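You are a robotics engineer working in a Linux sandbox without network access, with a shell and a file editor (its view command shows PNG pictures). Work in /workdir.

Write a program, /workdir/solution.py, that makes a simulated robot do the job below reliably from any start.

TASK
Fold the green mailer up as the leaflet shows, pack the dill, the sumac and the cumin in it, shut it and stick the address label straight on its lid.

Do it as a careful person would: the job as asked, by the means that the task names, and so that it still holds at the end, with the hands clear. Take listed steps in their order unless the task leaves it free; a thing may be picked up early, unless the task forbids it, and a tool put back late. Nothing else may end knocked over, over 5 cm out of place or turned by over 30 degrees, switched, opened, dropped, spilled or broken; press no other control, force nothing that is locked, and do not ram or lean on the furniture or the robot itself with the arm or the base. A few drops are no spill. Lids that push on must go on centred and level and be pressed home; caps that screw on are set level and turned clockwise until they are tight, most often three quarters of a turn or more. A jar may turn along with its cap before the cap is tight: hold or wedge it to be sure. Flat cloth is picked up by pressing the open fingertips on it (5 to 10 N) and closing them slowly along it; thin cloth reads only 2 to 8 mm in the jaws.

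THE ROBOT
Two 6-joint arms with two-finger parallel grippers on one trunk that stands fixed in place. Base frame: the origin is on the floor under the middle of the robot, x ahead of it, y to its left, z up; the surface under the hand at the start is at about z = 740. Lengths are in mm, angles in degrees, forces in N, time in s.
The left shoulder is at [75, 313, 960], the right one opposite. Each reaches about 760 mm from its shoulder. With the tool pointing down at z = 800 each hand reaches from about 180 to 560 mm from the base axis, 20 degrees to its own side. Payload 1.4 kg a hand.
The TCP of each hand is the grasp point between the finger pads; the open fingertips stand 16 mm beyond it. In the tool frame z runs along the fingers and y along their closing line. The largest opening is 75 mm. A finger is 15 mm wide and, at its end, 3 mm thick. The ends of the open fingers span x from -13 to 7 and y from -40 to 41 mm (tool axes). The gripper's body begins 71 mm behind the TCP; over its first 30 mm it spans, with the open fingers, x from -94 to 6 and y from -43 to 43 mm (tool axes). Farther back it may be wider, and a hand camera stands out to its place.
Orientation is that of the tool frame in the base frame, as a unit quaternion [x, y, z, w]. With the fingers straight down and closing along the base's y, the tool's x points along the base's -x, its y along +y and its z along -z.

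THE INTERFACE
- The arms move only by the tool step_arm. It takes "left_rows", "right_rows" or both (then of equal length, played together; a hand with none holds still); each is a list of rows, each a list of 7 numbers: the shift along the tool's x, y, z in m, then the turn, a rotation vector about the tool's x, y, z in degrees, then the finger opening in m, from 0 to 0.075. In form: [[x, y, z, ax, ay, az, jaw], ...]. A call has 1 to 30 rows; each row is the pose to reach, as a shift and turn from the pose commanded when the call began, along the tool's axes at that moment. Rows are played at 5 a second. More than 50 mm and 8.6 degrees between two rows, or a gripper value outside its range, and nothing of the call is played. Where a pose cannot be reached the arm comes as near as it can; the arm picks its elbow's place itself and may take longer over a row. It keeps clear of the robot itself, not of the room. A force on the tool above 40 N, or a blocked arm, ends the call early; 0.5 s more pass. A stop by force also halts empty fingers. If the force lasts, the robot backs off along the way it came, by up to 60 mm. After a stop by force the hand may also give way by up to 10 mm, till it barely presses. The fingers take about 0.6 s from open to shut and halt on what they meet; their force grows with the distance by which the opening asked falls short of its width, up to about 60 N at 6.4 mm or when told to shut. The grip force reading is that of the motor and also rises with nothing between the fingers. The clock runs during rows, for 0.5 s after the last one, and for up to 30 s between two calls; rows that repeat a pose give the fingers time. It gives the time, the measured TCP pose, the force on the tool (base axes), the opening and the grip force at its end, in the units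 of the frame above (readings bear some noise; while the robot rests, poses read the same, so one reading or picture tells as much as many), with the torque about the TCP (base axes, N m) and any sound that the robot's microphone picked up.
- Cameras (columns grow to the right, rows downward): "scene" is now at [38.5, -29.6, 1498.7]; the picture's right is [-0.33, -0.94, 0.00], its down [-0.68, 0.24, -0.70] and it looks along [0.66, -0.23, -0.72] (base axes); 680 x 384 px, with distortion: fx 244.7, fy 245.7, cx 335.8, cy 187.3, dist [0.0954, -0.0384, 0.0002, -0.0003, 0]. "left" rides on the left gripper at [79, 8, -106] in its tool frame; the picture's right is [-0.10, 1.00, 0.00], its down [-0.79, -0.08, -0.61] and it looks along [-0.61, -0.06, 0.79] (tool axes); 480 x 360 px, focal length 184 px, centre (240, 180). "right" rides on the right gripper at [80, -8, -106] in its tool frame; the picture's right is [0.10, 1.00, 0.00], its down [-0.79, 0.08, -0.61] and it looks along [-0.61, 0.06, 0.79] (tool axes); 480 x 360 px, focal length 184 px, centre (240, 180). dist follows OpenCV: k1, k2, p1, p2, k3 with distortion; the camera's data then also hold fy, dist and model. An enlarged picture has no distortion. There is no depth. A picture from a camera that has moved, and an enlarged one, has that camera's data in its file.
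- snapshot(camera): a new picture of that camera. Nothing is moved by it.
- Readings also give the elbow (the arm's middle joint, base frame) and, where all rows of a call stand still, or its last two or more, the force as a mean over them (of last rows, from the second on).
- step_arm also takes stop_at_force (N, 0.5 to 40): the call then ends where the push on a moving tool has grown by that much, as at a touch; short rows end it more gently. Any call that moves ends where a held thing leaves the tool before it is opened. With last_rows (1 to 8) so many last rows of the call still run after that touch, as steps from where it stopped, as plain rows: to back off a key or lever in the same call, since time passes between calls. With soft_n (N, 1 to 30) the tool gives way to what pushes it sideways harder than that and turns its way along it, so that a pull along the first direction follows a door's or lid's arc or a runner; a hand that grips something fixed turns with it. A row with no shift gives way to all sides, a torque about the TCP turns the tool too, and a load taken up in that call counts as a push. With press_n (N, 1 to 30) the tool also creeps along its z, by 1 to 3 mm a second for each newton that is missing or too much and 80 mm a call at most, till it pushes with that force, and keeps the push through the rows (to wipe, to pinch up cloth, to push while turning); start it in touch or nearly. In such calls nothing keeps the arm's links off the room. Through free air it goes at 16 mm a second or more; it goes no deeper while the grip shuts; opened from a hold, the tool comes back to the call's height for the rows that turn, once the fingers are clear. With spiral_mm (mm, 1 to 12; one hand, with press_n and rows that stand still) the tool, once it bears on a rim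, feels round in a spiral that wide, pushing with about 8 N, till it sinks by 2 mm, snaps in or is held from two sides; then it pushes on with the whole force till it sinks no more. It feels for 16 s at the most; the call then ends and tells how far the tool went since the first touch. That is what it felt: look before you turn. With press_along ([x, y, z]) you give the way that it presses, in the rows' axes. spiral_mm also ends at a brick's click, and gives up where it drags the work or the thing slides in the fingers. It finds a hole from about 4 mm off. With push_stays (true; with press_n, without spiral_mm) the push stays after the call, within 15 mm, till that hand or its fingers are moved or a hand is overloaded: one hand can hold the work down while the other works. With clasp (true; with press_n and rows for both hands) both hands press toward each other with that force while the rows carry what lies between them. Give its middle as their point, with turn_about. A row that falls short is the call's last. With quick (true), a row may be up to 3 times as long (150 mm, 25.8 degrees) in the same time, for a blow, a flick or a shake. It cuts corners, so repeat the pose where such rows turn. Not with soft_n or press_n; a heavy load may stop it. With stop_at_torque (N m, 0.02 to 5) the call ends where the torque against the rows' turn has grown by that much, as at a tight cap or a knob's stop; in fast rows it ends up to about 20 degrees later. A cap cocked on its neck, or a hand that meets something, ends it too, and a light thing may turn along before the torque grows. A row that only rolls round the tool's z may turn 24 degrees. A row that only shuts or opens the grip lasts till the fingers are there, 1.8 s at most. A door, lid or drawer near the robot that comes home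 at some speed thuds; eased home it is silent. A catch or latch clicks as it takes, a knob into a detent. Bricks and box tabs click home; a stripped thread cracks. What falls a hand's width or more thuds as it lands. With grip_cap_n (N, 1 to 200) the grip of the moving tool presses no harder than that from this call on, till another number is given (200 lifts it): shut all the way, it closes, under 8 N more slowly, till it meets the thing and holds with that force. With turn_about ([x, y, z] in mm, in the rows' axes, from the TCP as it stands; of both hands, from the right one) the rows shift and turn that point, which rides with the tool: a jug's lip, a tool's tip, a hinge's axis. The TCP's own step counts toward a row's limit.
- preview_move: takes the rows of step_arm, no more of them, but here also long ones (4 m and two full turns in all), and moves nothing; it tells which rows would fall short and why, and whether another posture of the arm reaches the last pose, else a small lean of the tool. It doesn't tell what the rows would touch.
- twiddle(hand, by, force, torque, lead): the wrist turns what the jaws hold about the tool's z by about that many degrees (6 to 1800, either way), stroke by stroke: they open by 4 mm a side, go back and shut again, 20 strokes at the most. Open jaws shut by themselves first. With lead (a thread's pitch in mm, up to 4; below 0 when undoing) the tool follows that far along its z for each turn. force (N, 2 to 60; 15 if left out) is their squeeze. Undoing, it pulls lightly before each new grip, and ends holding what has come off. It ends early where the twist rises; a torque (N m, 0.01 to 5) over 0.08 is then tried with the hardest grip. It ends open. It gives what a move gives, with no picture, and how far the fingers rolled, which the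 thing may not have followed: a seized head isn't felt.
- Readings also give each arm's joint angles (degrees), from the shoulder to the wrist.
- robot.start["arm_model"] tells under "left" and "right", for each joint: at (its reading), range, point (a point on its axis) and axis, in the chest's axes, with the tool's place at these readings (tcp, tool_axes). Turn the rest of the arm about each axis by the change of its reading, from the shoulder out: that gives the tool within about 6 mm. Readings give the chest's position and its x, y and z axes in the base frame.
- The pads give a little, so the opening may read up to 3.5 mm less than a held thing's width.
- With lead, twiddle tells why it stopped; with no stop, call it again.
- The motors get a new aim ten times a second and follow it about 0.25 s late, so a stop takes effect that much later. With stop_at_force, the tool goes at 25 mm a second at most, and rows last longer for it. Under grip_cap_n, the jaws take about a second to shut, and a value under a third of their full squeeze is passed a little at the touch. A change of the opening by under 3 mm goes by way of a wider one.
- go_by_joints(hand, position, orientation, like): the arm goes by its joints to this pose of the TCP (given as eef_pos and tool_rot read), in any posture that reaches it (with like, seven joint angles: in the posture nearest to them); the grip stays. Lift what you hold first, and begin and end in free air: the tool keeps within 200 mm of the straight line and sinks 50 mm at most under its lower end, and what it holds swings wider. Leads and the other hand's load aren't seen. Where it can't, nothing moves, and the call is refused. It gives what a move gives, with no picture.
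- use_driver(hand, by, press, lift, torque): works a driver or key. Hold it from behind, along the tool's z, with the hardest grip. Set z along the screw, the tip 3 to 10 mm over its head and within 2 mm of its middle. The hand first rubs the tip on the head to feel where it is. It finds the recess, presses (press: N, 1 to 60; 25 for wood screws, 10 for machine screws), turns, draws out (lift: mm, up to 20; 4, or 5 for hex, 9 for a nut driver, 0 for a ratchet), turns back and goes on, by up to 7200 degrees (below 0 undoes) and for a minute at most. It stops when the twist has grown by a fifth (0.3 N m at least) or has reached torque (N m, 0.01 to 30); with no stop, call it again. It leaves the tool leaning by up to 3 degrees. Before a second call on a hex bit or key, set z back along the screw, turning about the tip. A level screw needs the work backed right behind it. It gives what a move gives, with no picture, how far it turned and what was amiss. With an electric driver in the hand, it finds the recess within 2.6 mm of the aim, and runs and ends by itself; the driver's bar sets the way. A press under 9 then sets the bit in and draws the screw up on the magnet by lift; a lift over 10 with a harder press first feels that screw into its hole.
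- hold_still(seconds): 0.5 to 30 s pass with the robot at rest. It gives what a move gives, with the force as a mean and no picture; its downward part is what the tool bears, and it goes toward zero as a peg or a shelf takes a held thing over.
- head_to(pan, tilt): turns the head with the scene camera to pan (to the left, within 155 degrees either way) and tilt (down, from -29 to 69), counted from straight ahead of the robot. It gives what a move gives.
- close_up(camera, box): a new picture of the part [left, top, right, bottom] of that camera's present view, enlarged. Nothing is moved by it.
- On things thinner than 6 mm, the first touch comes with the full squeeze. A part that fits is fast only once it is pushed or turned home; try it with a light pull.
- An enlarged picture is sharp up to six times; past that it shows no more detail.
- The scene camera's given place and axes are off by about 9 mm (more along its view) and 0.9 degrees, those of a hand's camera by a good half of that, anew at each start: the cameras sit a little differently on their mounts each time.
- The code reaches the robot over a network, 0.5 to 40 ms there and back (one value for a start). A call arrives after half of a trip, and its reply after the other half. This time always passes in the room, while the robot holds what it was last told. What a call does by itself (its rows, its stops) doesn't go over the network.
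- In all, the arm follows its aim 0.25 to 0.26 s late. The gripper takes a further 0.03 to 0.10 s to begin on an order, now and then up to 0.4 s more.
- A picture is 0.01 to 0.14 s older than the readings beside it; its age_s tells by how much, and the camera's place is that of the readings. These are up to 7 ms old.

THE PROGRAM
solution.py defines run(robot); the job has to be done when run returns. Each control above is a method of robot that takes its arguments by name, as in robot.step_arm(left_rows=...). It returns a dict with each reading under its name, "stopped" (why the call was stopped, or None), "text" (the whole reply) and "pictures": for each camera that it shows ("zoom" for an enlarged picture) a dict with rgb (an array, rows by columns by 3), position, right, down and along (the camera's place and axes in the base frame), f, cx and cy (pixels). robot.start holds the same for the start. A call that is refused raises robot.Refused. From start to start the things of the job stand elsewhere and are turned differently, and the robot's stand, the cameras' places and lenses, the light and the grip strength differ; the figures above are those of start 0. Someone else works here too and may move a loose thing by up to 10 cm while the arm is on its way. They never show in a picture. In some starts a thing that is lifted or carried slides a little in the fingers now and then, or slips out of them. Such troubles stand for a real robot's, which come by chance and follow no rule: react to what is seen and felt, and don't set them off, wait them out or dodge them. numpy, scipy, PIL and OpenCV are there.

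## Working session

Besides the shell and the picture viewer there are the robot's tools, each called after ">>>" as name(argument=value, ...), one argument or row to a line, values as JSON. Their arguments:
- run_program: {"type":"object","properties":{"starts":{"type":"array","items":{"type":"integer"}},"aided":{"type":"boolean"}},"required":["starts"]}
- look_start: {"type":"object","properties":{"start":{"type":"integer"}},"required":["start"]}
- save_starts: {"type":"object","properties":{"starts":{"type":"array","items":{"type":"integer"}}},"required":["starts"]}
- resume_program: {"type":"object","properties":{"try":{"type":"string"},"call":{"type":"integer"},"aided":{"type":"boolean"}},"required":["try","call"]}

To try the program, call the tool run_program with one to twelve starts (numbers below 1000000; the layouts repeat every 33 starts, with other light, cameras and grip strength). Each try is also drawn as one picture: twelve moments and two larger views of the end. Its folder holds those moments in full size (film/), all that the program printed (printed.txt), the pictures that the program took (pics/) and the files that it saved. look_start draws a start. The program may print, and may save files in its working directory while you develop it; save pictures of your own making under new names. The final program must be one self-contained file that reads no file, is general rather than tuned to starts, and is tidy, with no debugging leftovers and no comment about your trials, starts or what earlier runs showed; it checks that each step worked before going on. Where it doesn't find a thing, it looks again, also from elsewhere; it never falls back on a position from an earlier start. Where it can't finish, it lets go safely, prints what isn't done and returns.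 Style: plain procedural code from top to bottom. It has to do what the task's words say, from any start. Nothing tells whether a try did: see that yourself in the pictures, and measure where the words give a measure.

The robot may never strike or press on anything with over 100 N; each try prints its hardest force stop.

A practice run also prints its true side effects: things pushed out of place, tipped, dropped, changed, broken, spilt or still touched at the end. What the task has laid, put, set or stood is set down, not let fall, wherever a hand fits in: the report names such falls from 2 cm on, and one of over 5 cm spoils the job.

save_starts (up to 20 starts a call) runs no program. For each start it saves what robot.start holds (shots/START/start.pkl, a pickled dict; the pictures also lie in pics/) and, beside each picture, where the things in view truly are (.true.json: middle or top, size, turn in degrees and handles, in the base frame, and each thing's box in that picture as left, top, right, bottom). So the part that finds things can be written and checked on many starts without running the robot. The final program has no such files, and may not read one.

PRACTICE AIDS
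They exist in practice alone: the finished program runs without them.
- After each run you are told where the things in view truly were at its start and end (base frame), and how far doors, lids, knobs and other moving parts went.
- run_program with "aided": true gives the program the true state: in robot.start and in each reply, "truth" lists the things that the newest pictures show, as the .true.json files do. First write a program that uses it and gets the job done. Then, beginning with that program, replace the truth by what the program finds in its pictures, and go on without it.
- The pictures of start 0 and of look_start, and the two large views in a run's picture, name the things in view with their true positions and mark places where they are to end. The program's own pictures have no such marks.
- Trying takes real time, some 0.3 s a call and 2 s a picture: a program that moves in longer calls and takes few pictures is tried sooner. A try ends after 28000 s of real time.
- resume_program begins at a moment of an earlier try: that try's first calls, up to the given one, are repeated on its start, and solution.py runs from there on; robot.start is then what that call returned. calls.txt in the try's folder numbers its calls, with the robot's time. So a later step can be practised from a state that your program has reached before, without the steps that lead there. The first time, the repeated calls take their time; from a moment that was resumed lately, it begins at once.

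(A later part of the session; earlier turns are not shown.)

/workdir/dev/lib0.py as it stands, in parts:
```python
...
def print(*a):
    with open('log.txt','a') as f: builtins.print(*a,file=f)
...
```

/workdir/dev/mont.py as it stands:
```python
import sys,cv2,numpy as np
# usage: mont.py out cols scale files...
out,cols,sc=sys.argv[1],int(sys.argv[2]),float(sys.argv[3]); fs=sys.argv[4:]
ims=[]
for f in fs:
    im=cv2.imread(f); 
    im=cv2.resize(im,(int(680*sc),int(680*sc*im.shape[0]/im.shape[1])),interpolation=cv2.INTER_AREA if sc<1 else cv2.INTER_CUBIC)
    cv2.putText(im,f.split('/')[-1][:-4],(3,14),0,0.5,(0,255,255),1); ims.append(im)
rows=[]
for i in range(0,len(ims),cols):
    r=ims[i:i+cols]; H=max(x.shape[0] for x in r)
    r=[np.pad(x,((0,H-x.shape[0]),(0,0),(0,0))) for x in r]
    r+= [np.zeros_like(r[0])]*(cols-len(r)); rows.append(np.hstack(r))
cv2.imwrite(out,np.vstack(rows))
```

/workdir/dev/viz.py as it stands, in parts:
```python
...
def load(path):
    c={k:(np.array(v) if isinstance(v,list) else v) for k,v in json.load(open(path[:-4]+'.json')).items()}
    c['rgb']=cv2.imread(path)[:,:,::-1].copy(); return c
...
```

>>> run_program(
  starts=[226,175,144,215,141,218,164,135],
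)

```text
start 226: the program ran to its end; ended at 101 s after 87 calls; force stops 0; side effects: sp label is still touched; picture: runs/071_start226/film.png
truly, at the start (base frame, mm): green mailer middle [459.0, 6.0, 741.0], turned -76.0 degrees; dill middle [435.0, 444.0, 759.0], turned -163.0 degrees; green mailer inside top [463.0, 7.0, 743.0], turned -76.0 degrees; sumac middle [461.0, 363.0, 759.0], turned -163.0 degrees; cumin middle [486.0, 282.0, 759.0], turned -163.0 degrees; address label middle [432.0, -369.0, 815.0], turned -103.0 degrees; label feeder middle [478.0, -381.0, 777.0], turned -103.0 degrees; green mailer left inner wall middle [417.0, 180.0, 741.0], turned to -0.0 degrees (shut 90.0, open 0.0); green mailer left wall top middle [424.0, 152.0, 741.0], turned to -0.0 degrees (shut 90.0, open 0.0); white parcel board middle [461.0, 363.0, 744.0], turned -163.0 degrees; green mailer left front ear middle [364.0, 96.0, 741.0], turned to -0.0 degrees (shut 90.0, open 0.0); green mailer left outer wall middle [431.0, 123.0, 741.0], turned to -0.0 degrees (shut 90.0, open 0.0); green mailer left back ear middle [503.0, 130.0, 741.0], turned to 0.0 degrees (shut 90.0, open 0.0); green mailer right front ear middle [416.0, -117.0, 741.0], turned to -0.0 degrees (shut 90.0, open 0.0); green mailer right inner wall middle [502.0, -167.0, 741.0], turned to 0.0 degrees (shut 90.0, open 0.0); green mailer left lid wing middle [576.0, 139.0, 741.0], turned to 0.0 degrees (shut 90.0, open 0.0)
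truly, at the end (base frame, mm): green mailer middle [459.0, 6.0, 741.0], turned -76.0 degrees; dill middle [435.0, 444.0, 759.0], turned -163.0 degrees; green mailer inside top [463.0, 7.0, 743.0], turned -76.0 degrees; sumac middle [461.0, 363.0, 759.0], turned -163.0 degrees; cumin middle [486.0, 282.0, 759.0], turned -163.0 degrees; address label middle [470.0, -48.0, 845.0], turned -30.0 degrees; green mailer right outer wall middle [488.0, -110.0, 741.0], turned to -0.0 degrees (shut 90.0, open 0.0); green mailer right front ear middle [416.0, -117.0, 741.0], turned to -0.0 degrees (shut 90.0, open 0.0); green mailer right wall top middle [495.0, -139.0, 741.0], turned to -0.0 degrees (shut 90.0, open 0.0); green mailer front wall middle [389.0, -11.0, 741.0], turned to 0.0 degrees (shut 90.0, open 0.0); green mailer right inner wall middle [502.0, -167.0, 741.0], turned to 0.0 degrees (shut 90.0, open 0.0); green mailer right back ear middle [555.0, -83.0, 741.0], turned to 0.0 degrees (shut 90.0, open 0.0); green mailer back wall middle [530.0, 24.0, 741.0], turned to -0.0 degrees (shut 90.0, open 0.0); green mailer right lid wing middle [624.0, -57.0, 741.0], turned to 0.0 degrees (shut 90.0, open 0.0); green mailer lid middle [600.0, 41.0, 741.0], turned to -0.0 degrees (shut 90.0, open 0.0); green mailer left front ear middle [364.0, 96.0, 741.0], turned to -0.0 degrees (shut 90.0, open 0.0)
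truly, parts that move: green mailer left inner wall turns from 90 (shut) to 0 (open) degrees: -0 at the start, -0 to -0 on the way, -0 at the end; green mailer left wall top turns from 90 (shut) to 0 (open) degrees: -0 at the start, -0 to -0 on the way, -0 at the end; green mailer left front ear turns from 90 (shut) to 0 (open) degrees: -0 at the start, -0 to -0 on the way, -0 at the end; green mailer left outer wall turns from 90 (shut) to 0 (open) degrees: -0 at the start, -0 to -0 on the way, -0 at the end; green mailer left back ear turns from 90 (shut) to 0 (open) degrees: 0 at the start, 0 to 0 on the way, 0 at the end; green mailer right front ear turns from 90 (shut) to 0 (open) degrees: -0 at the start, -0 to -0 on the way, -0 at the end; green mailer right inner wall turns from 90 (shut) to 0 (open) degrees: 0 at the start, 0 to 0 on the way, 0 at the end; green mailer left lid wing turns from 90 (shut) to 0 (open) degrees: 0 at the start, 0 to 0 on the way, 0 at the end
The mailer is folded, packed, shut and labelled.

start 175: the program ran to its end; ended at 94 s after 82 calls; force stops 0; side effects: sp label is still touched; picture: runs/071_start175/film.png
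truly, at the start (base frame, mm): green mailer middle [415.0, 108.0, 741.0], turned -115.0 degrees; dill middle [508.0, 541.0, 759.0], turned -169.0 degrees; green mailer inside top [419.0, 106.0, 743.0], turned -115.0 degrees; sumac middle [525.0, 457.0, 759.0], turned -169.0 degrees; cumin middle [542.0, 374.0, 759.0], turned -169.0 degrees; address label middle [494.0, -193.0, 815.0], turned -95.0 degrees; green mailer right front ear middle [304.0, 38.0, 741.0], turned to -0.0 degrees (shut 90.0, open 0.0); green mailer right inner wall middle [339.0, -54.0, 741.0], turned to 0.0 degrees (shut 90.0, open 0.0); green mailer right wall top middle [352.0, -28.0, 741.0], turned to -0.0 degrees (shut 90.0, open 0.0); green mailer right outer wall middle [364.0, -1.0, 741.0], turned to -0.0 degrees (shut 90.0, open 0.0); green mailer right back ear middle [433.0, -22.0, 741.0], turned to 0.0 degrees (shut 90.0, open 0.0); green mailer front wall middle [349.0, 138.0, 741.0], turned to 0.0 degrees (shut 90.0, open 0.0); green mailer back wall middle [481.0, 77.0, 741.0], turned to -0.0 degrees (shut 90.0, open 0.0); green mailer right lid wing middle [503.0, -45.0, 741.0], turned to 0.0 degrees (shut 90.0, open 0.0); green mailer lid middle [546.0, 47.0, 741.0], turned to -0.0 degrees (shut 90.0, open 0.0); green mailer left front ear middle [397.0, 237.0, 741.0], turned to -0.0 degrees (shut 90.0, open 0.0)
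truly, at the end (base frame, mm): green mailer middle [415.0, 108.0, 741.0], turned -115.0 degrees; dill middle [508.0, 541.0, 759.0], turned -169.0 degrees; green mailer inside top [419.0, 106.0, 743.0], turned -115.0 degrees; sumac middle [525.0, 457.0, 759.0], turned -169.0 degrees; cumin middle [542.0, 374.0, 759.0], turned -169.0 degrees; address label middle [395.0, 58.0, 844.0], turned -55.0 degrees; green mailer right outer wall middle [364.0, -1.0, 741.0], turned to -0.0 degrees (shut 90.0, open 0.0); green mailer right front ear middle [304.0, 38.0, 741.0], turned to -0.0 degrees (shut 90.0, open 0.0); green mailer right wall top middle [352.0, -28.0, 741.0], turned to -0.0 degrees (shut 90.0, open 0.0); green mailer right back ear middle [433.0, -22.0, 741.0], turned to 0.0 degrees (shut 90.0, open 0.0); green mailer right inner wall middle [339.0, -54.0, 741.0], turned to 0.0 degrees (shut 90.0, open 0.0); green mailer front wall middle [349.0, 138.0, 741.0], turned to 0.0 degrees (shut 90.0, open 0.0); green mailer back wall middle [481.0, 77.0, 741.0], turned to -0.0 degrees (shut 90.0, open 0.0); green mailer right lid wing middle [503.0, -45.0, 741.0], turned to 0.0 degrees (shut 90.0, open 0.0); green mailer lid middle [546.0, 47.0, 741.0], turned to -0.0 degrees (shut 90.0, open 0.0); green mailer left front ear middle [397.0, 237.0, 741.0], turned to -0.0 degrees (shut 90.0, open 0.0)
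truly, parts that move: green mailer right front ear turns from 90 (shut) to 0 (open) degrees: -0 at the start, -0 to -0 on the way, -0 at the end; green mailer right inner wall turns from 90 (shut) to 0 (open) degrees: 0 at the start, 0 to 0 on the way, 0 at the end; green mailer right wall top turns from 90 (shut) to 0 (open) degrees: -0 at the start, -0 to -0 on the way, -0 at the end; green mailer right outer wall turns from 90 (shut) to 0 (open) degrees: -0 at the start, -0 to -0 on the way, -0 at the end; green mailer right back ear turns from 90 (shut) to 0 (open) degrees: 0 at the start, 0 to 0 on the way, 0 at the end; green mailer front wall turns from 90 (shut) to 0 (open) degrees: 0 at the start, 0 to 0 on the way, 0 at the end; green mailer back wall turns from 90 (shut) to 0 (open) degrees: -0 at the start, -0 to -0 on the way, -0 at the end; green mailer right lid wing turns from 90 (shut) to 0 (open) degrees: 0 at the start, 0 to 0 on the way, 0 at the end
The mailer is folded, packed, shut and labelled.

start 144: the program ran to its end; ended at 98 s after 86 calls; force stops 0; side effects: sp label is still touched; picture: runs/071_start144/film.png
truly, at the start (base frame, mm): green mailer middle [463.0, 112.0, 741.0], turned -87.0 degrees; dill middle [460.0, 458.0, 759.0], turned -126.0 degrees; green mailer inside top [467.0, 113.0, 743.0], turned -87.0 degrees; sumac middle [530.0, 408.0, 759.0], turned -126.0 degrees; cumin middle [599.0, 359.0, 759.0], turned -126.0 degrees; address label middle [460.0, -213.0, 815.0], turned -82.0 degrees; green mailer right front ear middle [397.0, -1.0, 741.0], turned to -0.0 degrees (shut 90.0, open 0.0); green mailer front wall middle [390.0, 109.0, 741.0], turned to 0.0 degrees (shut 90.0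, open 0.0); green mailer right outer wall middle [469.0, -7.0, 741.0], turned to -0.0 degrees (shut 90.0, open 0.0); green mailer right wall top middle [471.0, -37.0, 741.0], turned to -0.0 degrees (shut 90.0, open 0.0); green mailer right inner wall middle [472.0, -66.0, 741.0], turned to 0.0 degrees (shut 90.0, open 0.0); green mailer left front ear middle [386.0, 218.0, 741.0], turned to -0.0 degrees (shut 90.0, open 0.0); green mailer right back ear middle [540.0, 6.0, 741.0], turned to 0.0 degrees (shut 90.0, open 0.0); green mailer back wall middle [536.0, 116.0, 741.0], turned to -0.0 degrees (shut 90.0, open 0.0); green mailer left outer wall middle [457.0, 232.0, 741.0], turned to -0.0 degrees (shut 90.0, open 0.0); label feeder middle [507.0, -206.0, 777.0], turned -82.0 degrees
truly, at the end (base frame, mm): green mailer middle [463.0, 112.0, 741.0], turned -87.0 degrees; dill middle [460.0, 458.0, 759.0], turned -126.0 degrees; green mailer inside top [467.0, 113.0, 743.0], turned -87.0 degrees; sumac middle [530.0, 408.0, 759.0], turned -126.0 degrees; cumin middle [599.0, 359.0, 759.0], turned -126.0 degrees; address label middle [473.0, 56.0, 847.0], turned -29.0 degrees; green mailer right outer wall middle [469.0, -7.0, 741.0], turned to -0.0 degrees (shut 90.0, open 0.0); green mailer right wall top middle [471.0, -37.0, 741.0], turned to -0.0 degrees (shut 90.0, open 0.0); green mailer right front ear middle [397.0, -1.0, 741.0], turned to -0.0 degrees (shut 90.0, open 0.0); green mailer right back ear middle [540.0, 6.0, 741.0], turned to 0.0 degrees (shut 90.0, open 0.0); green mailer right inner wall middle [472.0, -66.0, 741.0], turned to 0.0 degrees (shut 90.0, open 0.0); green mailer front wall middle [390.0, 109.0, 741.0], turned to 0.0 degrees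 (shut 90.0, open 0.0); green mailer back wall middle [536.0, 116.0, 741.0], turned to -0.0 degrees (shut 90.0, open 0.0); green mailer right lid wing middle [613.0, 19.0, 741.0], turned to 0.0 degrees (shut 90.0, open 0.0); green mailer lid middle [607.0, 120.0, 741.0], turned to -0.0 degrees (shut 90.0, open 0.0); green mailer left front ear middle [386.0, 218.0, 741.0], turned to -0.0 degrees (shut 90.0, open 0.0)
truly, parts that move: green mailer right front ear turns from 90 (shut) to 0 (open) degrees: -0 at the start, -0 to -0 on the way, -0 at the end; green mailer front wall turns from 90 (shut) to 0 (open) degrees: 0 at the start, 0 to 0 on the way, 0 at the end; green mailer right outer wall turns from 90 (shut) to 0 (open) degrees: -0 at the start, -0 to -0 on the way, -0 at the end; green mailer right wall top turns from 90 (shut) to 0 (open) degrees: -0 at the start, -0 to -0 on the way, -0 at the end; green mailer right inner wall turns from 90 (shut) to 0 (open) degrees: 0 at the start, 0 to 0 on the way, 0 at the end; green mailer left front ear turns from 90 (shut) to 0 (open) degrees: -0 at the start, -0 to -0 on the way, -0 at the end; green mailer right back ear turns from 90 (shut) to 0 (open) degrees: 0 at the start, 0 to 0 on the way, 0 at the end; green mailer back wall turns from 90 (shut) to 0 (open) degrees: -0 at the start, -0 to -0 on the way, -0 at the end
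The mailer is folded, packed, shut and labelled.

start 215: the program ran to its end; ended at 101 s after 90 calls; force stops 0; side effects: sp label is still touched; picture: runs/071_start215/film.png
truly, at the start (base frame, mm): green mailer middle [392.0, -9.0, 741.0], turned -99.0 degrees; dill middle [614.0, 417.0, 759.0], turned 143.0 degrees; green mailer inside top [396.0, -9.0, 743.0], turned -99.0 degrees; sumac middle [563.0, 350.0, 759.0], turned 143.0 degrees; cumin middle [512.0, 282.0, 759.0], turned 143.0 degrees; address label middle [498.0, -358.0, 815.0], turned -106.0 degrees; green mailer right front ear middle [304.0, -105.0, 741.0], turned to -0.0 degrees (shut 90.0, open 0.0); green mailer front wall middle [321.0, 3.0, 741.0], turned to 0.0 degrees (shut 90.0, open 0.0); green mailer right outer wall middle [373.0, -127.0, 741.0], turned to -0.0 degrees (shut 90.0, open 0.0); green mailer right wall top middle [368.0, -156.0, 741.0], turned to -0.0 degrees (shut 90.0, open 0.0); green mailer right inner wall middle [364.0, -185.0, 741.0], turned to 0.0 degrees (shut 90.0, open 0.0); green mailer right back ear middle [445.0, -128.0, 741.0], turned to 0.0 degrees (shut 90.0, open 0.0); green mailer back wall middle [465.0, -20.0, 741.0], turned to -0.0 degrees (shut 90.0, open 0.0); green mailer left front ear middle [340.0, 111.0, 741.0], turned to -0.0 degrees (shut 90.0, open 0.0); green mailer left outer wall middle [412.0, 110.0, 741.0], turned to -0.0 degrees (shut 90.0, open 0.0); green mailer right lid wing middle [519.0, -131.0, 741.0], turned to 0.0 degrees (shut 90.0, open 0.0)
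truly, at the end (base frame, mm): green mailer middle [392.0, -9.0, 741.0], turned -99.0 degrees; dill middle [614.0, 417.0, 759.0], turned 143.0 degrees; green mailer inside top [396.0, -9.0, 743.0], turned -99.0 degrees; sumac middle [563.0, 350.0, 759.0], turned 143.0 degrees; cumin middle [512.0, 282.0, 759.0], turned 143.0 degrees; address label middle [387.0, -62.0, 845.0], turned -41.0 degrees; green mailer right outer wall middle [373.0, -127.0, 741.0], turned to -0.0 degrees (shut 90.0, open 0.0); green mailer right front ear middle [304.0, -105.0, 741.0], turned to -0.0 degrees (shut 90.0, open 0.0); green mailer right wall top middle [368.0, -156.0, 741.0], turned to -0.0 degrees (shut 90.0, open 0.0); green mailer right back ear middle [445.0, -128.0, 741.0], turned to 0.0 degrees (shut 90.0, open 0.0); green mailer right inner wall middle [364.0, -185.0, 741.0], turned to 0.0 degrees (shut 90.0, open 0.0); green mailer front wall middle [321.0, 3.0, 741.0], turned to 0.0 degrees (shut 90.0, open 0.0); green mailer back wall middle [465.0, -20.0, 741.0], turned to -0.0 degrees (shut 90.0, open 0.0); green mailer right lid wing middle [519.0, -131.0, 741.0], turned to 0.0 degrees (shut 90.0, open 0.0); green mailer lid middle [535.0, -32.0, 741.0], turned to -0.0 degrees (shut 90.0, open 0.0); green mailer left front ear middle [340.0, 111.0, 741.0], turned to -0.0 degrees (shut 90.0, open 0.0)
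truly, parts that move: green mailer right front ear turns from 90 (shut) to 0 (open) degrees: -0 at the start, -0 to -0 on the way, -0 at the end; green mailer front wall turns from 90 (shut) to 0 (open) degrees: 0 at the start, 0 to 0 on the way, 0 at the end; green mailer right outer wall turns from 90 (shut) to 0 (open) degrees: -0 at the start, -0 to -0 on the way, -0 at the end; green mailer right wall top turns from 90 (shut) to 0 (open) degrees: -0 at the start, -0 to -0 on the way, -0 at the end; green mailer right inner wall turns from 90 (shut) to 0 (open) degrees: 0 at the start, 0 to 0 on the way, 0 at the end; green mailer right back ear turns from 90 (shut) to 0 (open) degrees: 0 at the start, 0 to 0 on the way, 0 at the end; green mailer back wall turns from 90 (shut) to 0 (open) degrees: -0 at the start, -0 to -0 on the way, -0 at the end; green mailer left front ear turns from 90 (shut) to 0 (open) degrees: -0 at the start, -0 to -0 on the way, -0 at the end
The mailer is folded, packed, shut and labelled.

start 141: the program ran to its end; ended at 98 s after 85 calls; force stops 0; side effects: sp label is still touched; picture: runs/071_start141/film.png
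truly, at the start (base frame, mm): green mailer middle [484.0, -55.0, 741.0], turned -72.0 degrees; dill middle [530.0, 229.0, 759.0], turned -35.0 degrees; green mailer inside top [488.0, -54.0, 743.0], turned -72.0 degrees; sumac middle [578.0, 299.0, 759.0], turned -35.0 degrees; cumin middle [627.0, 368.0, 759.0], turned -35.0 degrees; address label middle [537.0, -377.0, 815.0], turned -69.0 degrees; label feeder middle [582.0, -360.0, 777.0], turned -69.0 degrees; green mailer right front ear middle [449.0, -182.0, 741.0], turned to -0.0 degrees (shut 90.0, open 0.0); white parcel board middle [578.0, 299.0, 744.0], turned -35.0 degrees; green mailer right inner wall middle [538.0, -226.0, 741.0], turned to 0.0 degrees (shut 90.0, open 0.0); green mailer right wall top middle [530.0, -198.0, 741.0], turned to -0.0 degrees (shut 90.0, open 0.0)
truly, at the end (base frame, mm): green mailer middle [484.0, -55.0, 741.0], turned -72.0 degrees; dill middle [530.0, 229.0, 759.0], turned -35.0 degrees; green mailer inside top [488.0, -54.0, 743.0], turned -72.0 degrees; sumac middle [578.0, 299.0, 759.0], turned -35.0 degrees; cumin middle [627.0, 368.0, 759.0], turned -35.0 degrees; address label middle [493.0, -98.0, 847.0], turned -36.0 degrees; green mailer right front ear middle [449.0, -182.0, 741.0], turned to -0.0 degrees (shut 90.0, open 0.0); green mailer right outer wall middle [521.0, -170.0, 741.0], turned to -0.0 degrees (shut 90.0, open 0.0); green mailer front wall middle [415.0, -77.0, 741.0], turned to 0.0 degrees (shut 90.0, open 0.0); green mailer right wall top middle [530.0, -198.0, 741.0], turned to -0.0 degrees (shut 90.0, open 0.0); green mailer right back ear middle [586.0, -139.0, 741.0], turned to 0.0 degrees (shut 90.0, open 0.0); green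 mailer right inner wall middle [538.0, -226.0, 741.0], turned to 0.0 degrees (shut 90.0, open 0.0); green mailer back wall middle [554.0, -33.0, 741.0], turned to -0.0 degrees (shut 90.0, open 0.0); green mailer left front ear middle [383.0, 28.0, 741.0], turned to -0.0 degrees (shut 90.0, open 0.0); green mailer right lid wing middle [653.0, -108.0, 741.0], turned to 0.0 degrees (shut 90.0, open 0.0); green mailer left outer wall middle [448.0, 59.0, 741.0], turned to -0.0 degrees (shut 90.0, open 0.0)
truly, parts that move: green mailer right front ear turns from 90 (shut) to 0 (open) degrees: -0 at the start, -0 to -0 on the way, -0 at the end; green mailer right inner wall turns from 90 (shut) to 0 (open) degrees: 0 at the start, 0 to 0 on the way, 0 at the end; green mailer right wall top turns from 90 (shut) to 0 (open) degrees: -0 at the start, -0 to -0 on the way, -0 at the end; green mailer left outer wall turns from 90 (shut) to 0 (open) degrees: -0 at the start, -0 to -0 on the way, -0 at the end; green mailer left front ear turns from 90 (shut) to 0 (open) degrees: -0 at the start, -0 to -0 on the way, -0 at the end; green mailer left wall top turns from 90 (shut) to 0 (open) degrees: -0 at the start, -0 to -0 on the way, -0 at the end; green mailer left back ear turns from 90 (shut) to 0 (open) degrees: 0 at the start, 0 to 0 on the way, 0 at the end; green mailer front wall turns from 90 (shut) to 0 (open) degrees: 0 at the start, 0 to 0 on the way, 0 at the end
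The mailer is folded, packed, shut and labelled.

start 218: the program ran to its end; ended at 105 s after 93 calls; force stops 1, the hardest at 41 N; side effects: none; picture: runs/071_start218/film.png
truly, at the start (base frame, mm): green mailer middle [469.0, 16.0, 741.0], turned -126.0 degrees; dill middle [785.0, 366.0, 759.0], turned 109.0 degrees; green mailer inside top [472.0, 14.0, 743.0], turned -126.0 degrees; sumac middle [705.0, 337.0, 759.0], turned 109.0 degrees; cumin middle [624.0, 309.0, 759.0], turned 109.0 degrees; address label middle [450.0, -345.0, 815.0], turned -93.0 degrees; green mailer right front ear middle [347.0, -31.0, 741.0], turned to -0.0 degrees (shut 90.0, open 0.0); green mailer right inner wall middle [364.0, -129.0, 741.0], turned to 0.0 degrees (shut 90.0, open 0.0); green mailer right wall top middle [381.0, -105.0, 741.0], turned to -0.0 degrees (shut 90.0, open 0.0); green mailer right outer wall middle [399.0, -81.0, 741.0], turned to -0.0 degrees (shut 90.0, open 0.0); green mailer left front ear middle [476.0, 147.0, 741.0], turned to -0.0 degrees (shut 90.0, open 0.0); green mailer front wall middle [410.0, 59.0, 741.0], turned to 0.0 degrees (shut 90.0, open 0.0); green mailer right back ear middle [463.0, -115.0, 741.0], turned to 0.0 degrees (shut 90.0, open 0.0); green mailer left outer wall middle [540.0, 113.0, 741.0], turned to -0.0 degrees (shut 90.0, open 0.0); green mailer left wall top middle [557.0, 137.0, 741.0], turned to -0.0 degrees (shut 90.0, open 0.0); green mailer left inner wall middle [574.0, 161.0, 741.0], turned to -0.0 degrees (shut 90.0, open 0.0)
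truly, at the end (base frame, mm): green mailer middle [469.0, 16.0, 741.0], turned -126.0 degrees; dill middle [785.0, 366.0, 759.0], turned 109.0 degrees; green mailer inside top [472.0, 14.0, 743.0], turned -126.0 degrees; sumac middle [705.0, 337.0, 759.0], turned 109.0 degrees; cumin middle [624.0, 309.0, 759.0], turned 109.0 degrees; address label middle [453.0, -346.0, 815.0], turned -93.0 degrees; label feeder middle [498.0, -348.0, 777.0], turned -93.0 degrees; green mailer right inner wall middle [364.0, -129.0, 741.0], turned to 0.0 degrees (shut 90.0, open 0.0); green mailer right wall top middle [381.0, -105.0, 741.0], turned to -0.0 degrees (shut 90.0, open 0.0)
truly, parts that move: green mailer right front ear turns from 90 (shut) to 0 (open) degrees: -0 at the start, -0 to -0 on the way, -0 at the end; green mailer right inner wall turns from 90 (shut) to 0 (open) degrees: 0 at the start, 0 to 0 on the way, 0 at the end; green mailer right wall top turns from 90 (shut) to 0 (open) degrees: -0 at the start, -0 to -0 on the way, -0 at the end; green mailer right outer wall turns from 90 (shut) to 0 (open) degrees: -0 at the start, -0 to -0 on the way, -0 at the end; green mailer left front ear turns from 90 (shut) to 0 (open) degrees: -0 at the start, -0 to -0 on the way, -0 at the end; green mailer front wall turns from 90 (shut) to 0 (open) degrees: 0 at the start, 0 to 0 on the way, 0 at the end; green mailer right back ear turns from 90 (shut) to 0 (open) degrees: 0 at the start, 0 to 0 on the way, 0 at the end; green mailer left outer wall turns from 90 (shut) to 0 (open) degrees: -0 at the start, -0 to -0 on the way, -0 at the end
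Trouble in x_step: stopped in row 2 (right hand): the force on the tool passed its limit at 41 N (the readings are from after the stop); the commanded pose is now the measured one.
Not done: x_step.

start 164: the program ran to its end; ended at 99 s after 86 calls; force stops 0; side effects: sp label is still touched; picture: runs/071_start164/film.png
truly, at the start (base frame, mm): green mailer middle [445.0, 21.0, 741.0], turned -105.0 degrees; dill middle [554.0, 424.0, 759.0], turned 117.0 degrees; green mailer inside top [448.0, 20.0, 743.0], turned -105.0 degrees; sumac middle [479.0, 385.0, 759.0], turned 117.0 degrees; cumin middle [403.0, 346.0, 759.0], turned 117.0 degrees; address label middle [546.0, -288.0, 815.0], turned -124.0 degrees; green mailer right inner wall middle [399.0, -152.0, 741.0], turned to 0.0 degrees (shut 90.0, open 0.0); label feeder middle [586.0, -315.0, 777.0], turned -124.0 degrees; green mailer right wall top middle [406.0, -124.0, 741.0], turned to -0.0 degrees (shut 90.0, open 0.0); white parcel board middle [479.0, 385.0, 744.0], turned 117.0 degrees; green mailer right outer wall middle [414.0, -96.0, 741.0], turned to -0.0 degrees (shut 90.0, open 0.0); green mailer right front ear middle [348.0, -68.0, 741.0], turned to -0.0 degrees (shut 90.0, open 0.0); green mailer right back ear middle [486.0, -104.0, 741.0], turned to 0.0 degrees (shut 90.0, open 0.0); green mailer right lid wing middle [559.0, -114.0, 741.0], turned to 0.0 degrees (shut 90.0, open 0.0)
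truly, at the end (base frame, mm): green mailer middle [445.0, 21.0, 741.0], turned -105.0 degrees; dill middle [554.0, 424.0, 759.0], turned 117.0 degrees; green mailer inside top [448.0, 20.0, 743.0], turned -105.0 degrees; sumac middle [479.0, 385.0, 759.0], turned 117.0 degrees; cumin middle [403.0, 346.0, 759.0], turned 117.0 degrees; address label middle [432.0, -36.0, 844.0], turned -46.0 degrees; green mailer right outer wall middle [414.0, -96.0, 741.0], turned to -0.0 degrees (shut 90.0, open 0.0); green mailer right wall top middle [406.0, -124.0, 741.0], turned to -0.0 degrees (shut 90.0, open 0.0); green mailer right front ear middle [348.0, -68.0, 741.0], turned to -0.0 degrees (shut 90.0, open 0.0); green mailer right back ear middle [486.0, -104.0, 741.0], turned to 0.0 degrees (shut 90.0, open 0.0); green mailer right inner wall middle [399.0, -152.0, 741.0], turned to 0.0 degrees (shut 90.0, open 0.0); green mailer front wall middle [374.0, 39.0, 741.0], turned to 0.0 degrees (shut 90.0, open 0.0); green mailer back wall middle [515.0, 2.0, 741.0], turned to -0.0 degrees (shut 90.0, open 0.0); green mailer right lid wing middle [559.0, -114.0, 741.0], turned to 0.0 degrees (shut 90.0, open 0.0); green mailer lid middle [584.0, -16.0, 741.0], turned to -0.0 degrees (shut 90.0, open 0.0); green mailer left front ear middle [403.0, 145.0, 741.0], turned to -0.0 degrees (shut 90.0, open 0.0)
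truly, parts that move: green mailer right inner wall turns from 90 (shut) to 0 (open) degrees: 0 at the start, 0 to 0 on the way, 0 at the end; green mailer right wall top turns from 90 (shut) to 0 (open) degrees: -0 at the start, -0 to -0 on the way, -0 at the end; green mailer right outer wall turns from 90 (shut) to 0 (open) degrees: -0 at the start, -0 to -0 on the way, -0 at the end; green mailer right front ear turns from 90 (shut) to 0 (open) degrees: -0 at the start, -0 to -0 on the way, -0 at the end; green mailer right back ear turns from 90 (shut) to 0 (open) degrees: 0 at the start, 0 to 0 on the way, 0 at the end; green mailer right lid wing turns from 90 (shut) to 0 (open) degrees: 0 at the start, 0 to 0 on the way, 0 at the end; green mailer left front ear turns from 90 (shut) to 0 (open) degrees: -0 at the start, -0 to -0 on the way, -0 at the end; green mailer left inner wall turns from 90 (shut) to 0 (open) degrees: -0 at the start, -0 to -0 on the way, -0 at the end
The mailer is folded, packed, shut and labelled.

start 135: the program ran to its end; ended at 102 s after 87 calls; force stops 0; side effects: sp label is still touched; picture: runs/071_start135/film.png
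truly, at the start (base frame, mm): green mailer middle [336.0, 95.0, 741.0], turned -74.0 degrees; dill middle [396.0, 424.0, 759.0], turned -106.0 degrees; green mailer inside top [340.0, 96.0, 743.0], turned -74.0 degrees; sumac middle [478.0, 401.0, 759.0], turned -106.0 degrees; cumin middle [560.0, 378.0, 759.0], turned -106.0 degrees; address label middle [379.0, -282.0, 815.0], turned -56.0 degrees; green mailer right front ear middle [299.0, -31.0, 741.0], turned to -0.0 degrees (shut 90.0, open 0.0); green mailer right outer wall middle [370.0, -20.0, 741.0], turned to -0.0 degrees (shut 90.0, open 0.0); green mailer front wall middle [267.0, 74.0, 741.0], turned to 0.0 degrees (shut 90.0, open 0.0); green mailer right wall top middle [378.0, -49.0, 741.0], turned to -0.0 degrees (shut 90.0, open 0.0); green mailer right inner wall middle [387.0, -77.0, 741.0], turned to 0.0 degrees (shut 90.0, open 0.0); green mailer right back ear middle [436.0, 10.0, 741.0], turned to 0.0 degrees (shut 90.0, open 0.0); green mailer back wall middle [407.0, 115.0, 741.0], turned to -0.0 degrees (shut 90.0, open 0.0); green mailer left front ear middle [237.0, 180.0, 741.0], turned to -0.0 degrees (shut 90.0, open 0.0); green mailer left outer wall middle [303.0, 210.0, 741.0], turned to -0.0 degrees (shut 90.0, open 0.0); green mailer right lid wing middle [503.0, 39.0, 741.0], turned to 0.0 degrees (shut 90.0, open 0.0)
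truly, at the end (base frame, mm): green mailer middle [336.0, 95.0, 741.0], turned -74.0 degrees; dill middle [396.0, 424.0, 759.0], turned -106.0 degrees; green mailer inside top [340.0, 96.0, 743.0], turned -74.0 degrees; sumac middle [478.0, 401.0, 759.0], turned -106.0 degrees; cumin middle [560.0, 378.0, 759.0], turned -106.0 degrees; address label middle [347.0, 45.0, 841.0], turned -39.0 degrees; green mailer right front ear middle [299.0, -31.0, 741.0], turned to -0.0 degrees (shut 90.0, open 0.0); green mailer right outer wall middle [370.0, -20.0, 741.0], turned to -0.0 degrees (shut 90.0, open 0.0); green mailer front wall middle [267.0, 74.0, 741.0], turned to 0.0 degrees (shut 90.0, open 0.0); green mailer right wall top middle [378.0, -49.0, 741.0], turned to -0.0 degrees (shut 90.0, open 0.0); green mailer right inner wall middle [387.0, -77.0, 741.0], turned to 0.0 degrees (shut 90.0, open 0.0); green mailer right back ear middle [436.0, 10.0, 741.0], turned to 0.0 degrees (shut 90.0, open 0.0); green mailer back wall middle [407.0, 115.0, 741.0], turned to -0.0 degrees (shut 90.0, open 0.0); green mailer left front ear middle [237.0, 180.0, 741.0], turned to -0.0 degrees (shut 90.0, open 0.0); green mailer right lid wing middle [503.0, 39.0, 741.0], turned to 0.0 degrees (shut 90.0, open 0.0); green mailer left outer wall middle [303.0, 210.0, 741.0], turned to -0.0 degrees (shut 90.0, open 0.0)
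truly, parts that move: green mailer right front ear turns from 90 (shut) to 0 (open) degrees: -0 at the start, -0 to -0 on the way, -0 at the end; green mailer right outer wall turns from 90 (shut) to 0 (open) degrees: -0 at the start, -0 to -0 on the way, -0 at the end; green mailer front wall turns from 90 (shut) to 0 (open) degrees: 0 at the start, 0 to 0 on the way, 0 at the end; green mailer right wall top turns from 90 (shut) to 0 (open) degrees: -0 at the start, -0 to -0 on the way, -0 at the end; green mailer right inner wall turns from 90 (shut) to 0 (open) degrees: 0 at the start, 0 to 0 on the way, 0 at the end; green mailer right back ear turns from 90 (shut) to 0 (open) degrees: 0 at the start, 0 to 0 on the way, 0 at the end; green mailer back wall turns from 90 (shut) to 0 (open) degrees: -0 at the start, -0 to -0 on the way, -0 at the end; green mailer left front ear turns from 90 (shut) to 0 (open) degrees: -0 at the start, -0 to -0 on the way, -0 at the end
The mailer is folded, packed, shut and labelled.
```

```bash
cd /workdir && for s in 226 175 144 215 141 218 164 135; do echo "== $s"; sed -n '/^label/,$p' runs/071_start$s/log.txt | cut -c1-130 | sed 's/  */ /g' | tail -n +2; done; fs=""; for s in 226 175 144 215; do fs="$fs $(ls runs/071_start$s/pics/*_zoom.png | tail -5 | head -4 | tr '\n' ' ')"; done; python3 dev/mont.py /tmp/a.png 4 0.75 $fs
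```

```text
== 226
seen [ 435.5 -359.4 -102.4 78.3] 1.0
seen [ 436.6 -361.1 -102.6 78.3] 1.0
#77 t89 deep R[355 -126 79] e[0 1 1] F[-1 -2 4] op40.8 g0
#80 t92 raised R[353 -135 83] e[1 -1 0] F[-1 1 -3] op12.2 g0
#82 t93 pinched R[353 -133 85] e[1 1 2] F[-1 0 3]
#84 t96 peeled R[356 -124 144] e[0 0 0] F[1 1 -4]
bias [ 1.4 -1.2 1.8]
in hand [-3.4 -3.6 -0.8 -3.2] 0.8
=== MARK x_step 87 t101
== 175
seen [ 488.8 -188.7 -94.5 80.6] 1.0
seen [ 490.2 -190.6 -94.7 81.4] 1.0
#73 t84 deep R[247 183 83] e[-1 1 1] F[2 -2 2] op34.6 g0
#75 t86 raised R[249 178 86] e[-1 0 0] F[-1 2 -4] op12.2 g0
#77 t88 pinched R[248 177 86] e[-2 -1 1] F[-1 2 -1]
#79 t91 peeled R[247 185 143] e[0 -2 -2] F[0 1 -4]
bias [0. 0. 0.]
in hand [-5.2 -1.3 -0.3 -3.5] 0.9
=== MARK x_step 82 t94
== 144
seen [ 470.9 -212.3 -82.3 81.9] 1.0
seen [ 472.8 -213.5 -82.4 80.1] 1.0
#74 t85 deep R[326 -34 81] e[-1 0 0] F[-1 -1 3] op35.1 g0
#79 t89 raised R[326 -41 83] e[-1 -1 -1] F[0 1 3] op12.0 g0
#81 t91 pinched R[326 -40 85] e[-1 0 1] F[1 -1 2]
#83 t94 peeled R[327 -31 141] e[1 -1 -3] F[-1 2 -2]
bias [-1.1 -1.3 -2.5]
in hand [-1.1 -3.5 -1.6 -3.8] 0.9
=== MARK x_step 86 t98
== 215
seen [ 498.4 -349.9 -105.7 80. ] 1.0
seen [ 498.7 -352.3 -105.7 80. ] 1.0
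#78 t88 deep R[330 142 82] e[0 0 1] F[-1 0 3] op35.2 g0
#83 t92 raised R[330 133 81] e[1 -3 -3] F[0 0 2] op12.0 g0
#85 t93 pinched R[331 135 84] e[2 -1 0] F[0 1 3]
#87 t97 peeled R[330 142 138] e[0 -4 -6] F[0 1 -3]
bias [-2.9 -0.3 -3.5]
in hand [-3.4 1.7 -1.5 -3.2] 0.9
=== MARK x_step 90 t101
== 141
seen [ 544.1 -372.7 -68.2 77.8] 1.0
seen [ 545.5 -370.7 -67.5 79.1] 1.0
#76 t88 deep R[324 -63 79] e[-1 -1 -1] F[1 -1 2] op35.1 g0
#78 t90 raised R[326 -67 83] e[1 0 -1] F[1 3 -3] op12.2 g0
#80 t92 pinched R[326 -67 84] e[0 0 1] F[0 3 0]
#82 t96 peeled R[324 -59 140] e[-1 -2 -3] F[0 0 -2]
bias [-0.5 0.5 -1.8]
in hand [-2.1 -3.6 -0.6 -2.7] 0.9
=== MARK x_step 85 t98
== 218
seen [ 440.8 -350.6 -92.6 78.9] 1.0
seen [ 441.4 -351.7 -92.6 79. ] 1.0
#78 t89 deep R[310 187 78] e[-1 -1 0] F[1 0 2] op40.9 g0
#83 t93 raised R[316 180 82] e[1 -2 -2] F[2 -2 -3] r[-2 -1 0] op12.1 g1
 #85 TEXT stopped in row 2 (right hand): the force on the tool passed its limit at 41 N (the readings are from after the stop); t
 #85 STOPPED stopped in row 2 (right hand): the force on the tool passed its limit at 41 N (the readings are from after the stop)
TROUBLE #85 x_step stopped in row 2 (right hand): the force on the tool passed its limit at 41 N (the readings are from after the 
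== 164
seen [ 537.8 -293.4 -124. 80.3] 1.0
seen [ 539.6 -296. -123.9 79.1] 1.0
#77 t88 deep R[269 160 80] e[0 1 0] F[2 -3 2] op35.1 g0
#79 t90 raised R[267 154 82] e[0 0 -1] F[-2 2 -3] op11.8 g0
#81 t91 pinched R[268 155 84] e[1 1 1] F[-2 5 -1]
#83 t95 peeled R[270 163 142] e[-1 -1 -1] F[0 2 -3]
bias [0. 0. 0.]
in hand [-3.2 -7.9 -2.1 -4.6] 0.6
=== MARK x_step 86 t99
== 135
seen [ 372.7 -280.6 -55.9 81. ] 1.0
seen [ 373.7 -278.9 -55.9 80.9] 1.0
#77 t91 deep R[378 -84 81] e[-1 0 0] F[-1 -2 2] op35.3 g0
#80 t94 raised R[381 -89 85] e[0 0 0] F[-2 1 -4] op12.0 g0
#82 t95 pinched R[381 -89 87] e[0 0 2] F[-1 2 -1]
#84 t99 peeled R[379 -78 145] e[1 1 0] F[-1 2 -3]
bias [ 1. -0.5 1.4]
in hand [ 2.7 -0.7 -0.4 -3.7] 0.8
=== MARK x_step 87 t102
```

View /tmp/a.png

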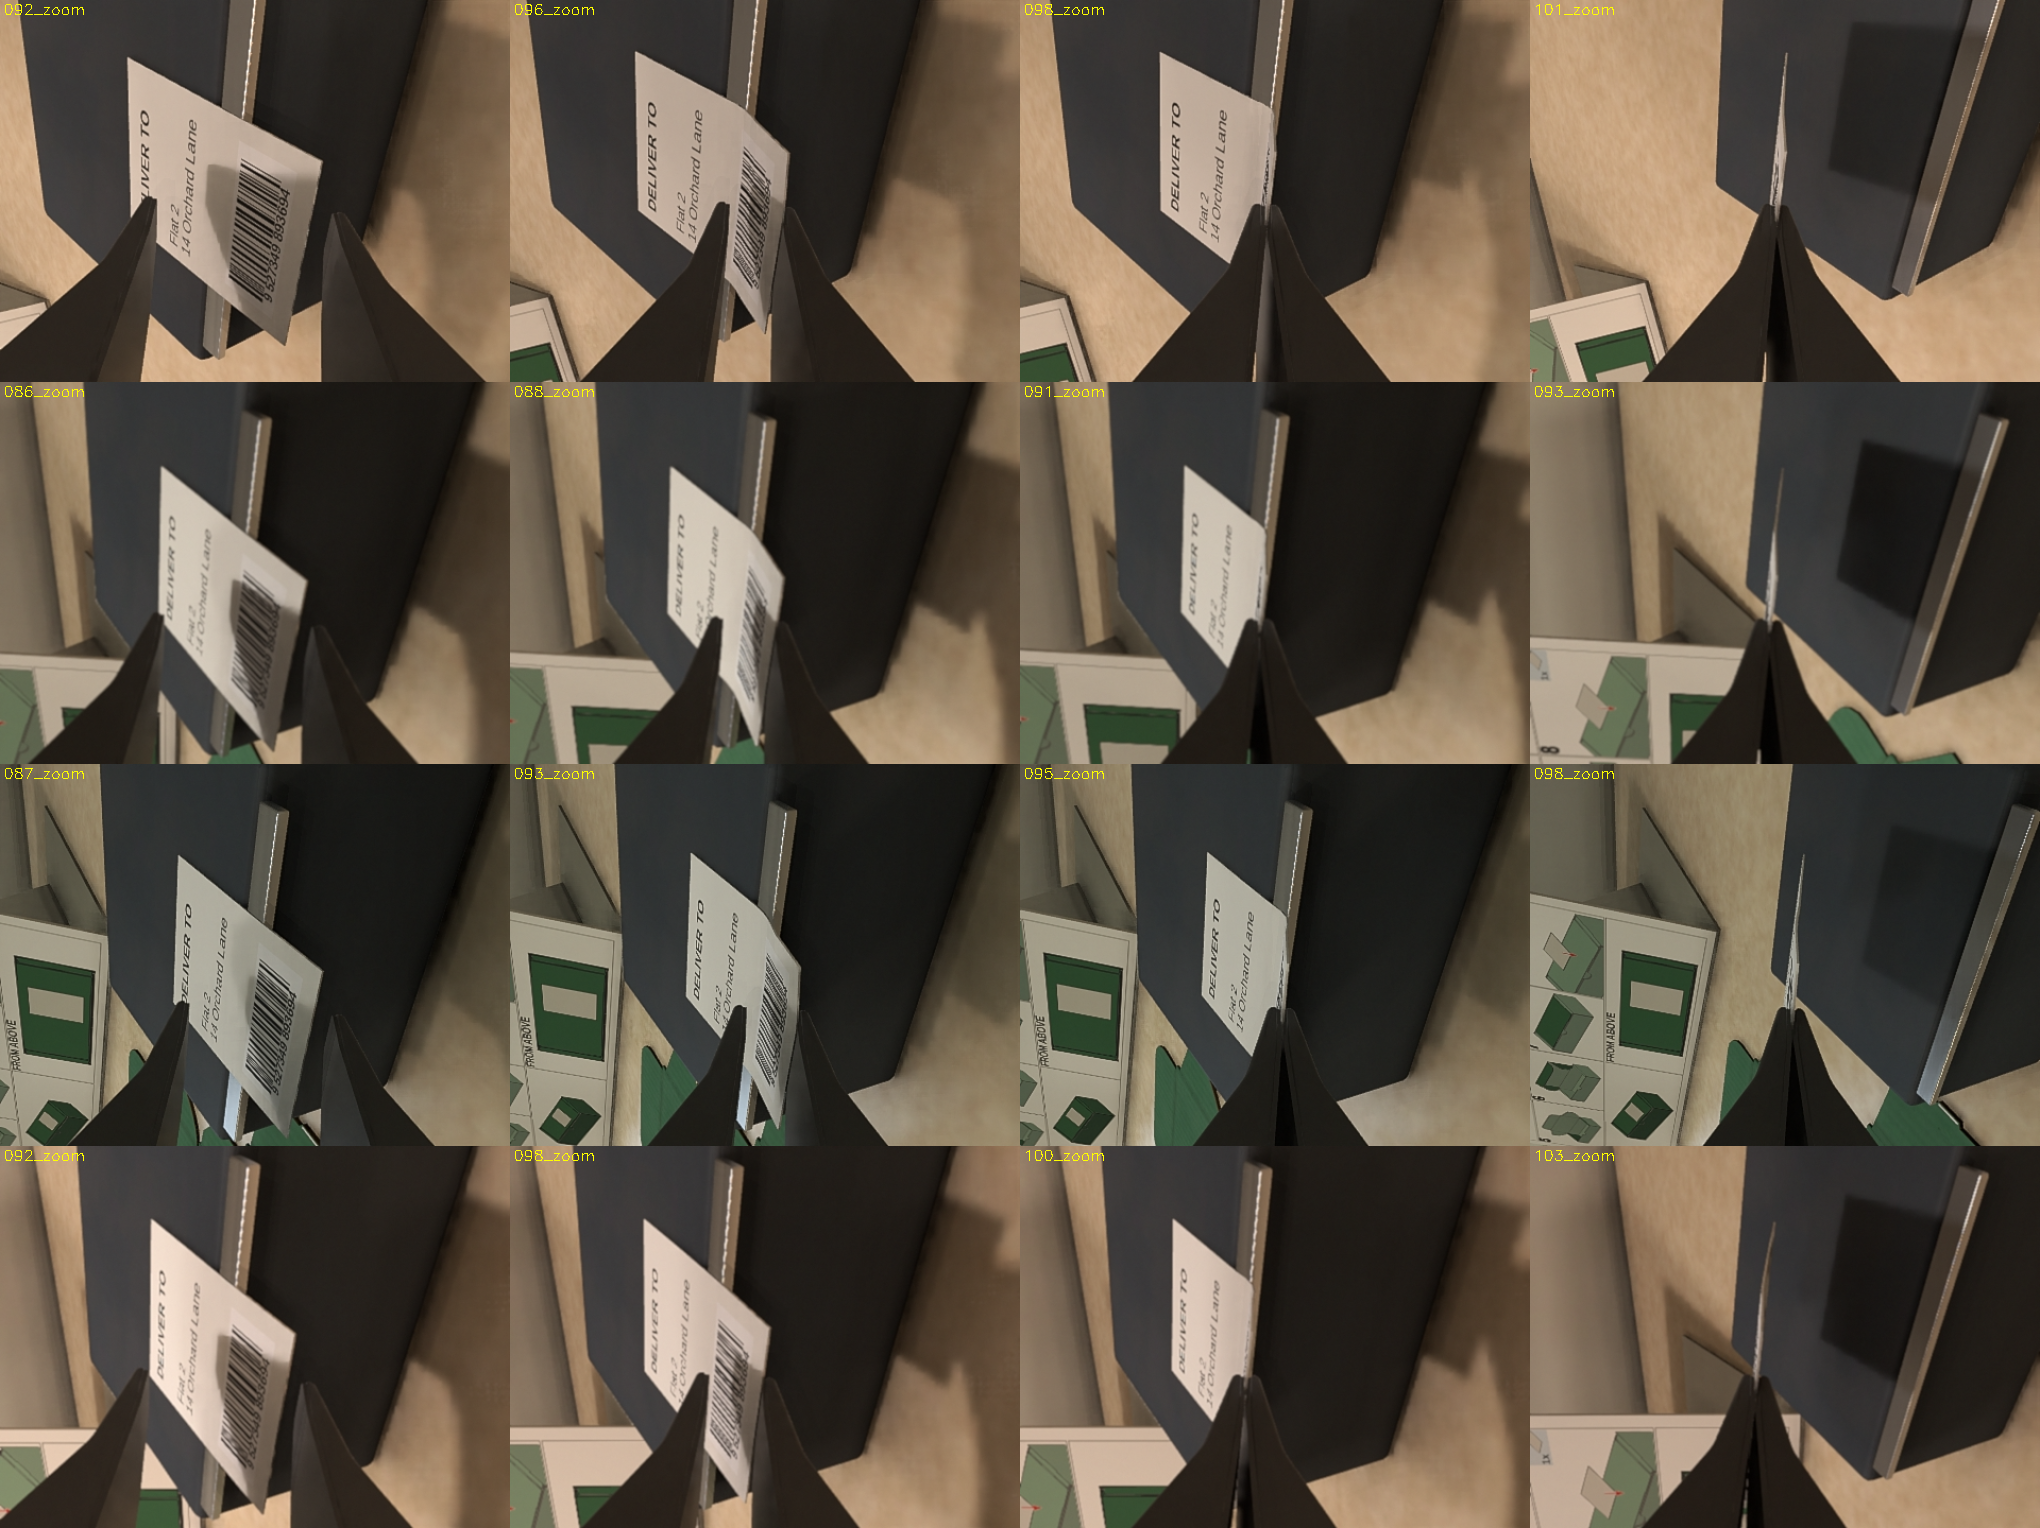

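```bash
cd /workdir && fs="$(ls runs/071_start218/pics/*_zoom.png | tail -2 | tr '\n' ' ') $(ls runs/071_start164/pics/*_zoom.png | tail -5 | head -2 | tr '\n' ' ')"; python3 dev/mont.py /tmp/a.png 2 0.9 $fs; cat dev/mont.py | head -20
```

```text
import sys,cv2,numpy as np
# usage: mont.py out cols scale files...
out,cols,sc=sys.argv[1],int(sys.argv[2]),float(sys.argv[3]); fs=sys.argv[4:]
ims=[]
for f in fs:
    im=cv2.imread(f); 
    im=cv2.resize(im,(int(680*sc),int(680*sc*im.shape[0]/im.shape[1])),interpolation=cv2.INTER_AREA if sc<1 else cv2.INTER_CUBIC)
    cv2.putText(im,f.split('/')[-1][:-4],(3,14),0,0.5,(0,255,255),1); ims.append(im)
rows=[]
for i in range(0,len(ims),cols):
    r=ims[i:i+cols]; H=max(x.shape[0] for x in r)
    r=[np.pad(x,((0,H-x.shape[0]),(0,0),(0,0))) for x in r]
    r+= [np.zeros_like(r[0])]*(cols-len(r)); rows.append(np.hstack(r))
cv2.imwrite(out,np.vstack(rows))
```

View /tmp/a.png

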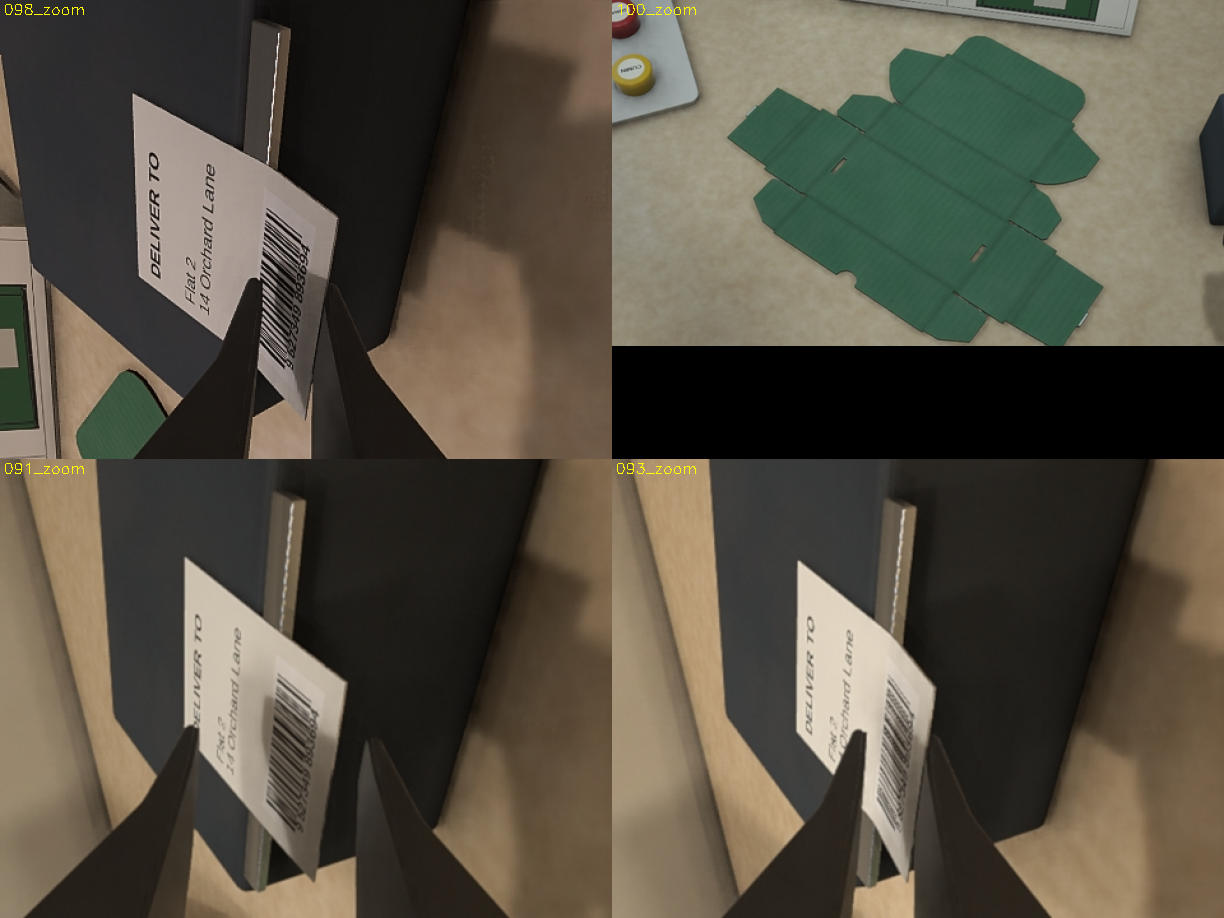

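```bash
cd /workdir && python3 - <<'E'
import cv2,numpy as np
H=cv2.getPerspectiveTransform(np.float32([(185,558),(347,683),(315,881),(199,755)]),np.float32([(25,35),(25,-35),(-25,-35),(-25,35)]))
print(cv2.perspectiveTransform(np.float32([[(292,640),(263,825),(262,617),(240,800)]]),H))
E
python3 - <<'E'
import json,glob
f=sorted(glob.glob('/workdir/shots/0/pics/*scene*.true.json'))[0]
t=json.load(open(f)); t=t['things'] if isinstance(t,dict) else t
for x in t:
    if 'label' in x['name']: print(x)
E
```

```text
[[[ 25.095188  -14.9323   ]
  [-25.160236   -6.6945176]
  [ 25.073305   -2.5851386]
  [-25.160128    7.326841 ]]]
{'name': 'address label', 'centre': [453.0, -445.0, 815.0], 'size': [50.0, 70.0, 0.0], 'yaw': -58.0, 'tilt': 0, 'foot_top_z': [815.0, 816.0]}
```

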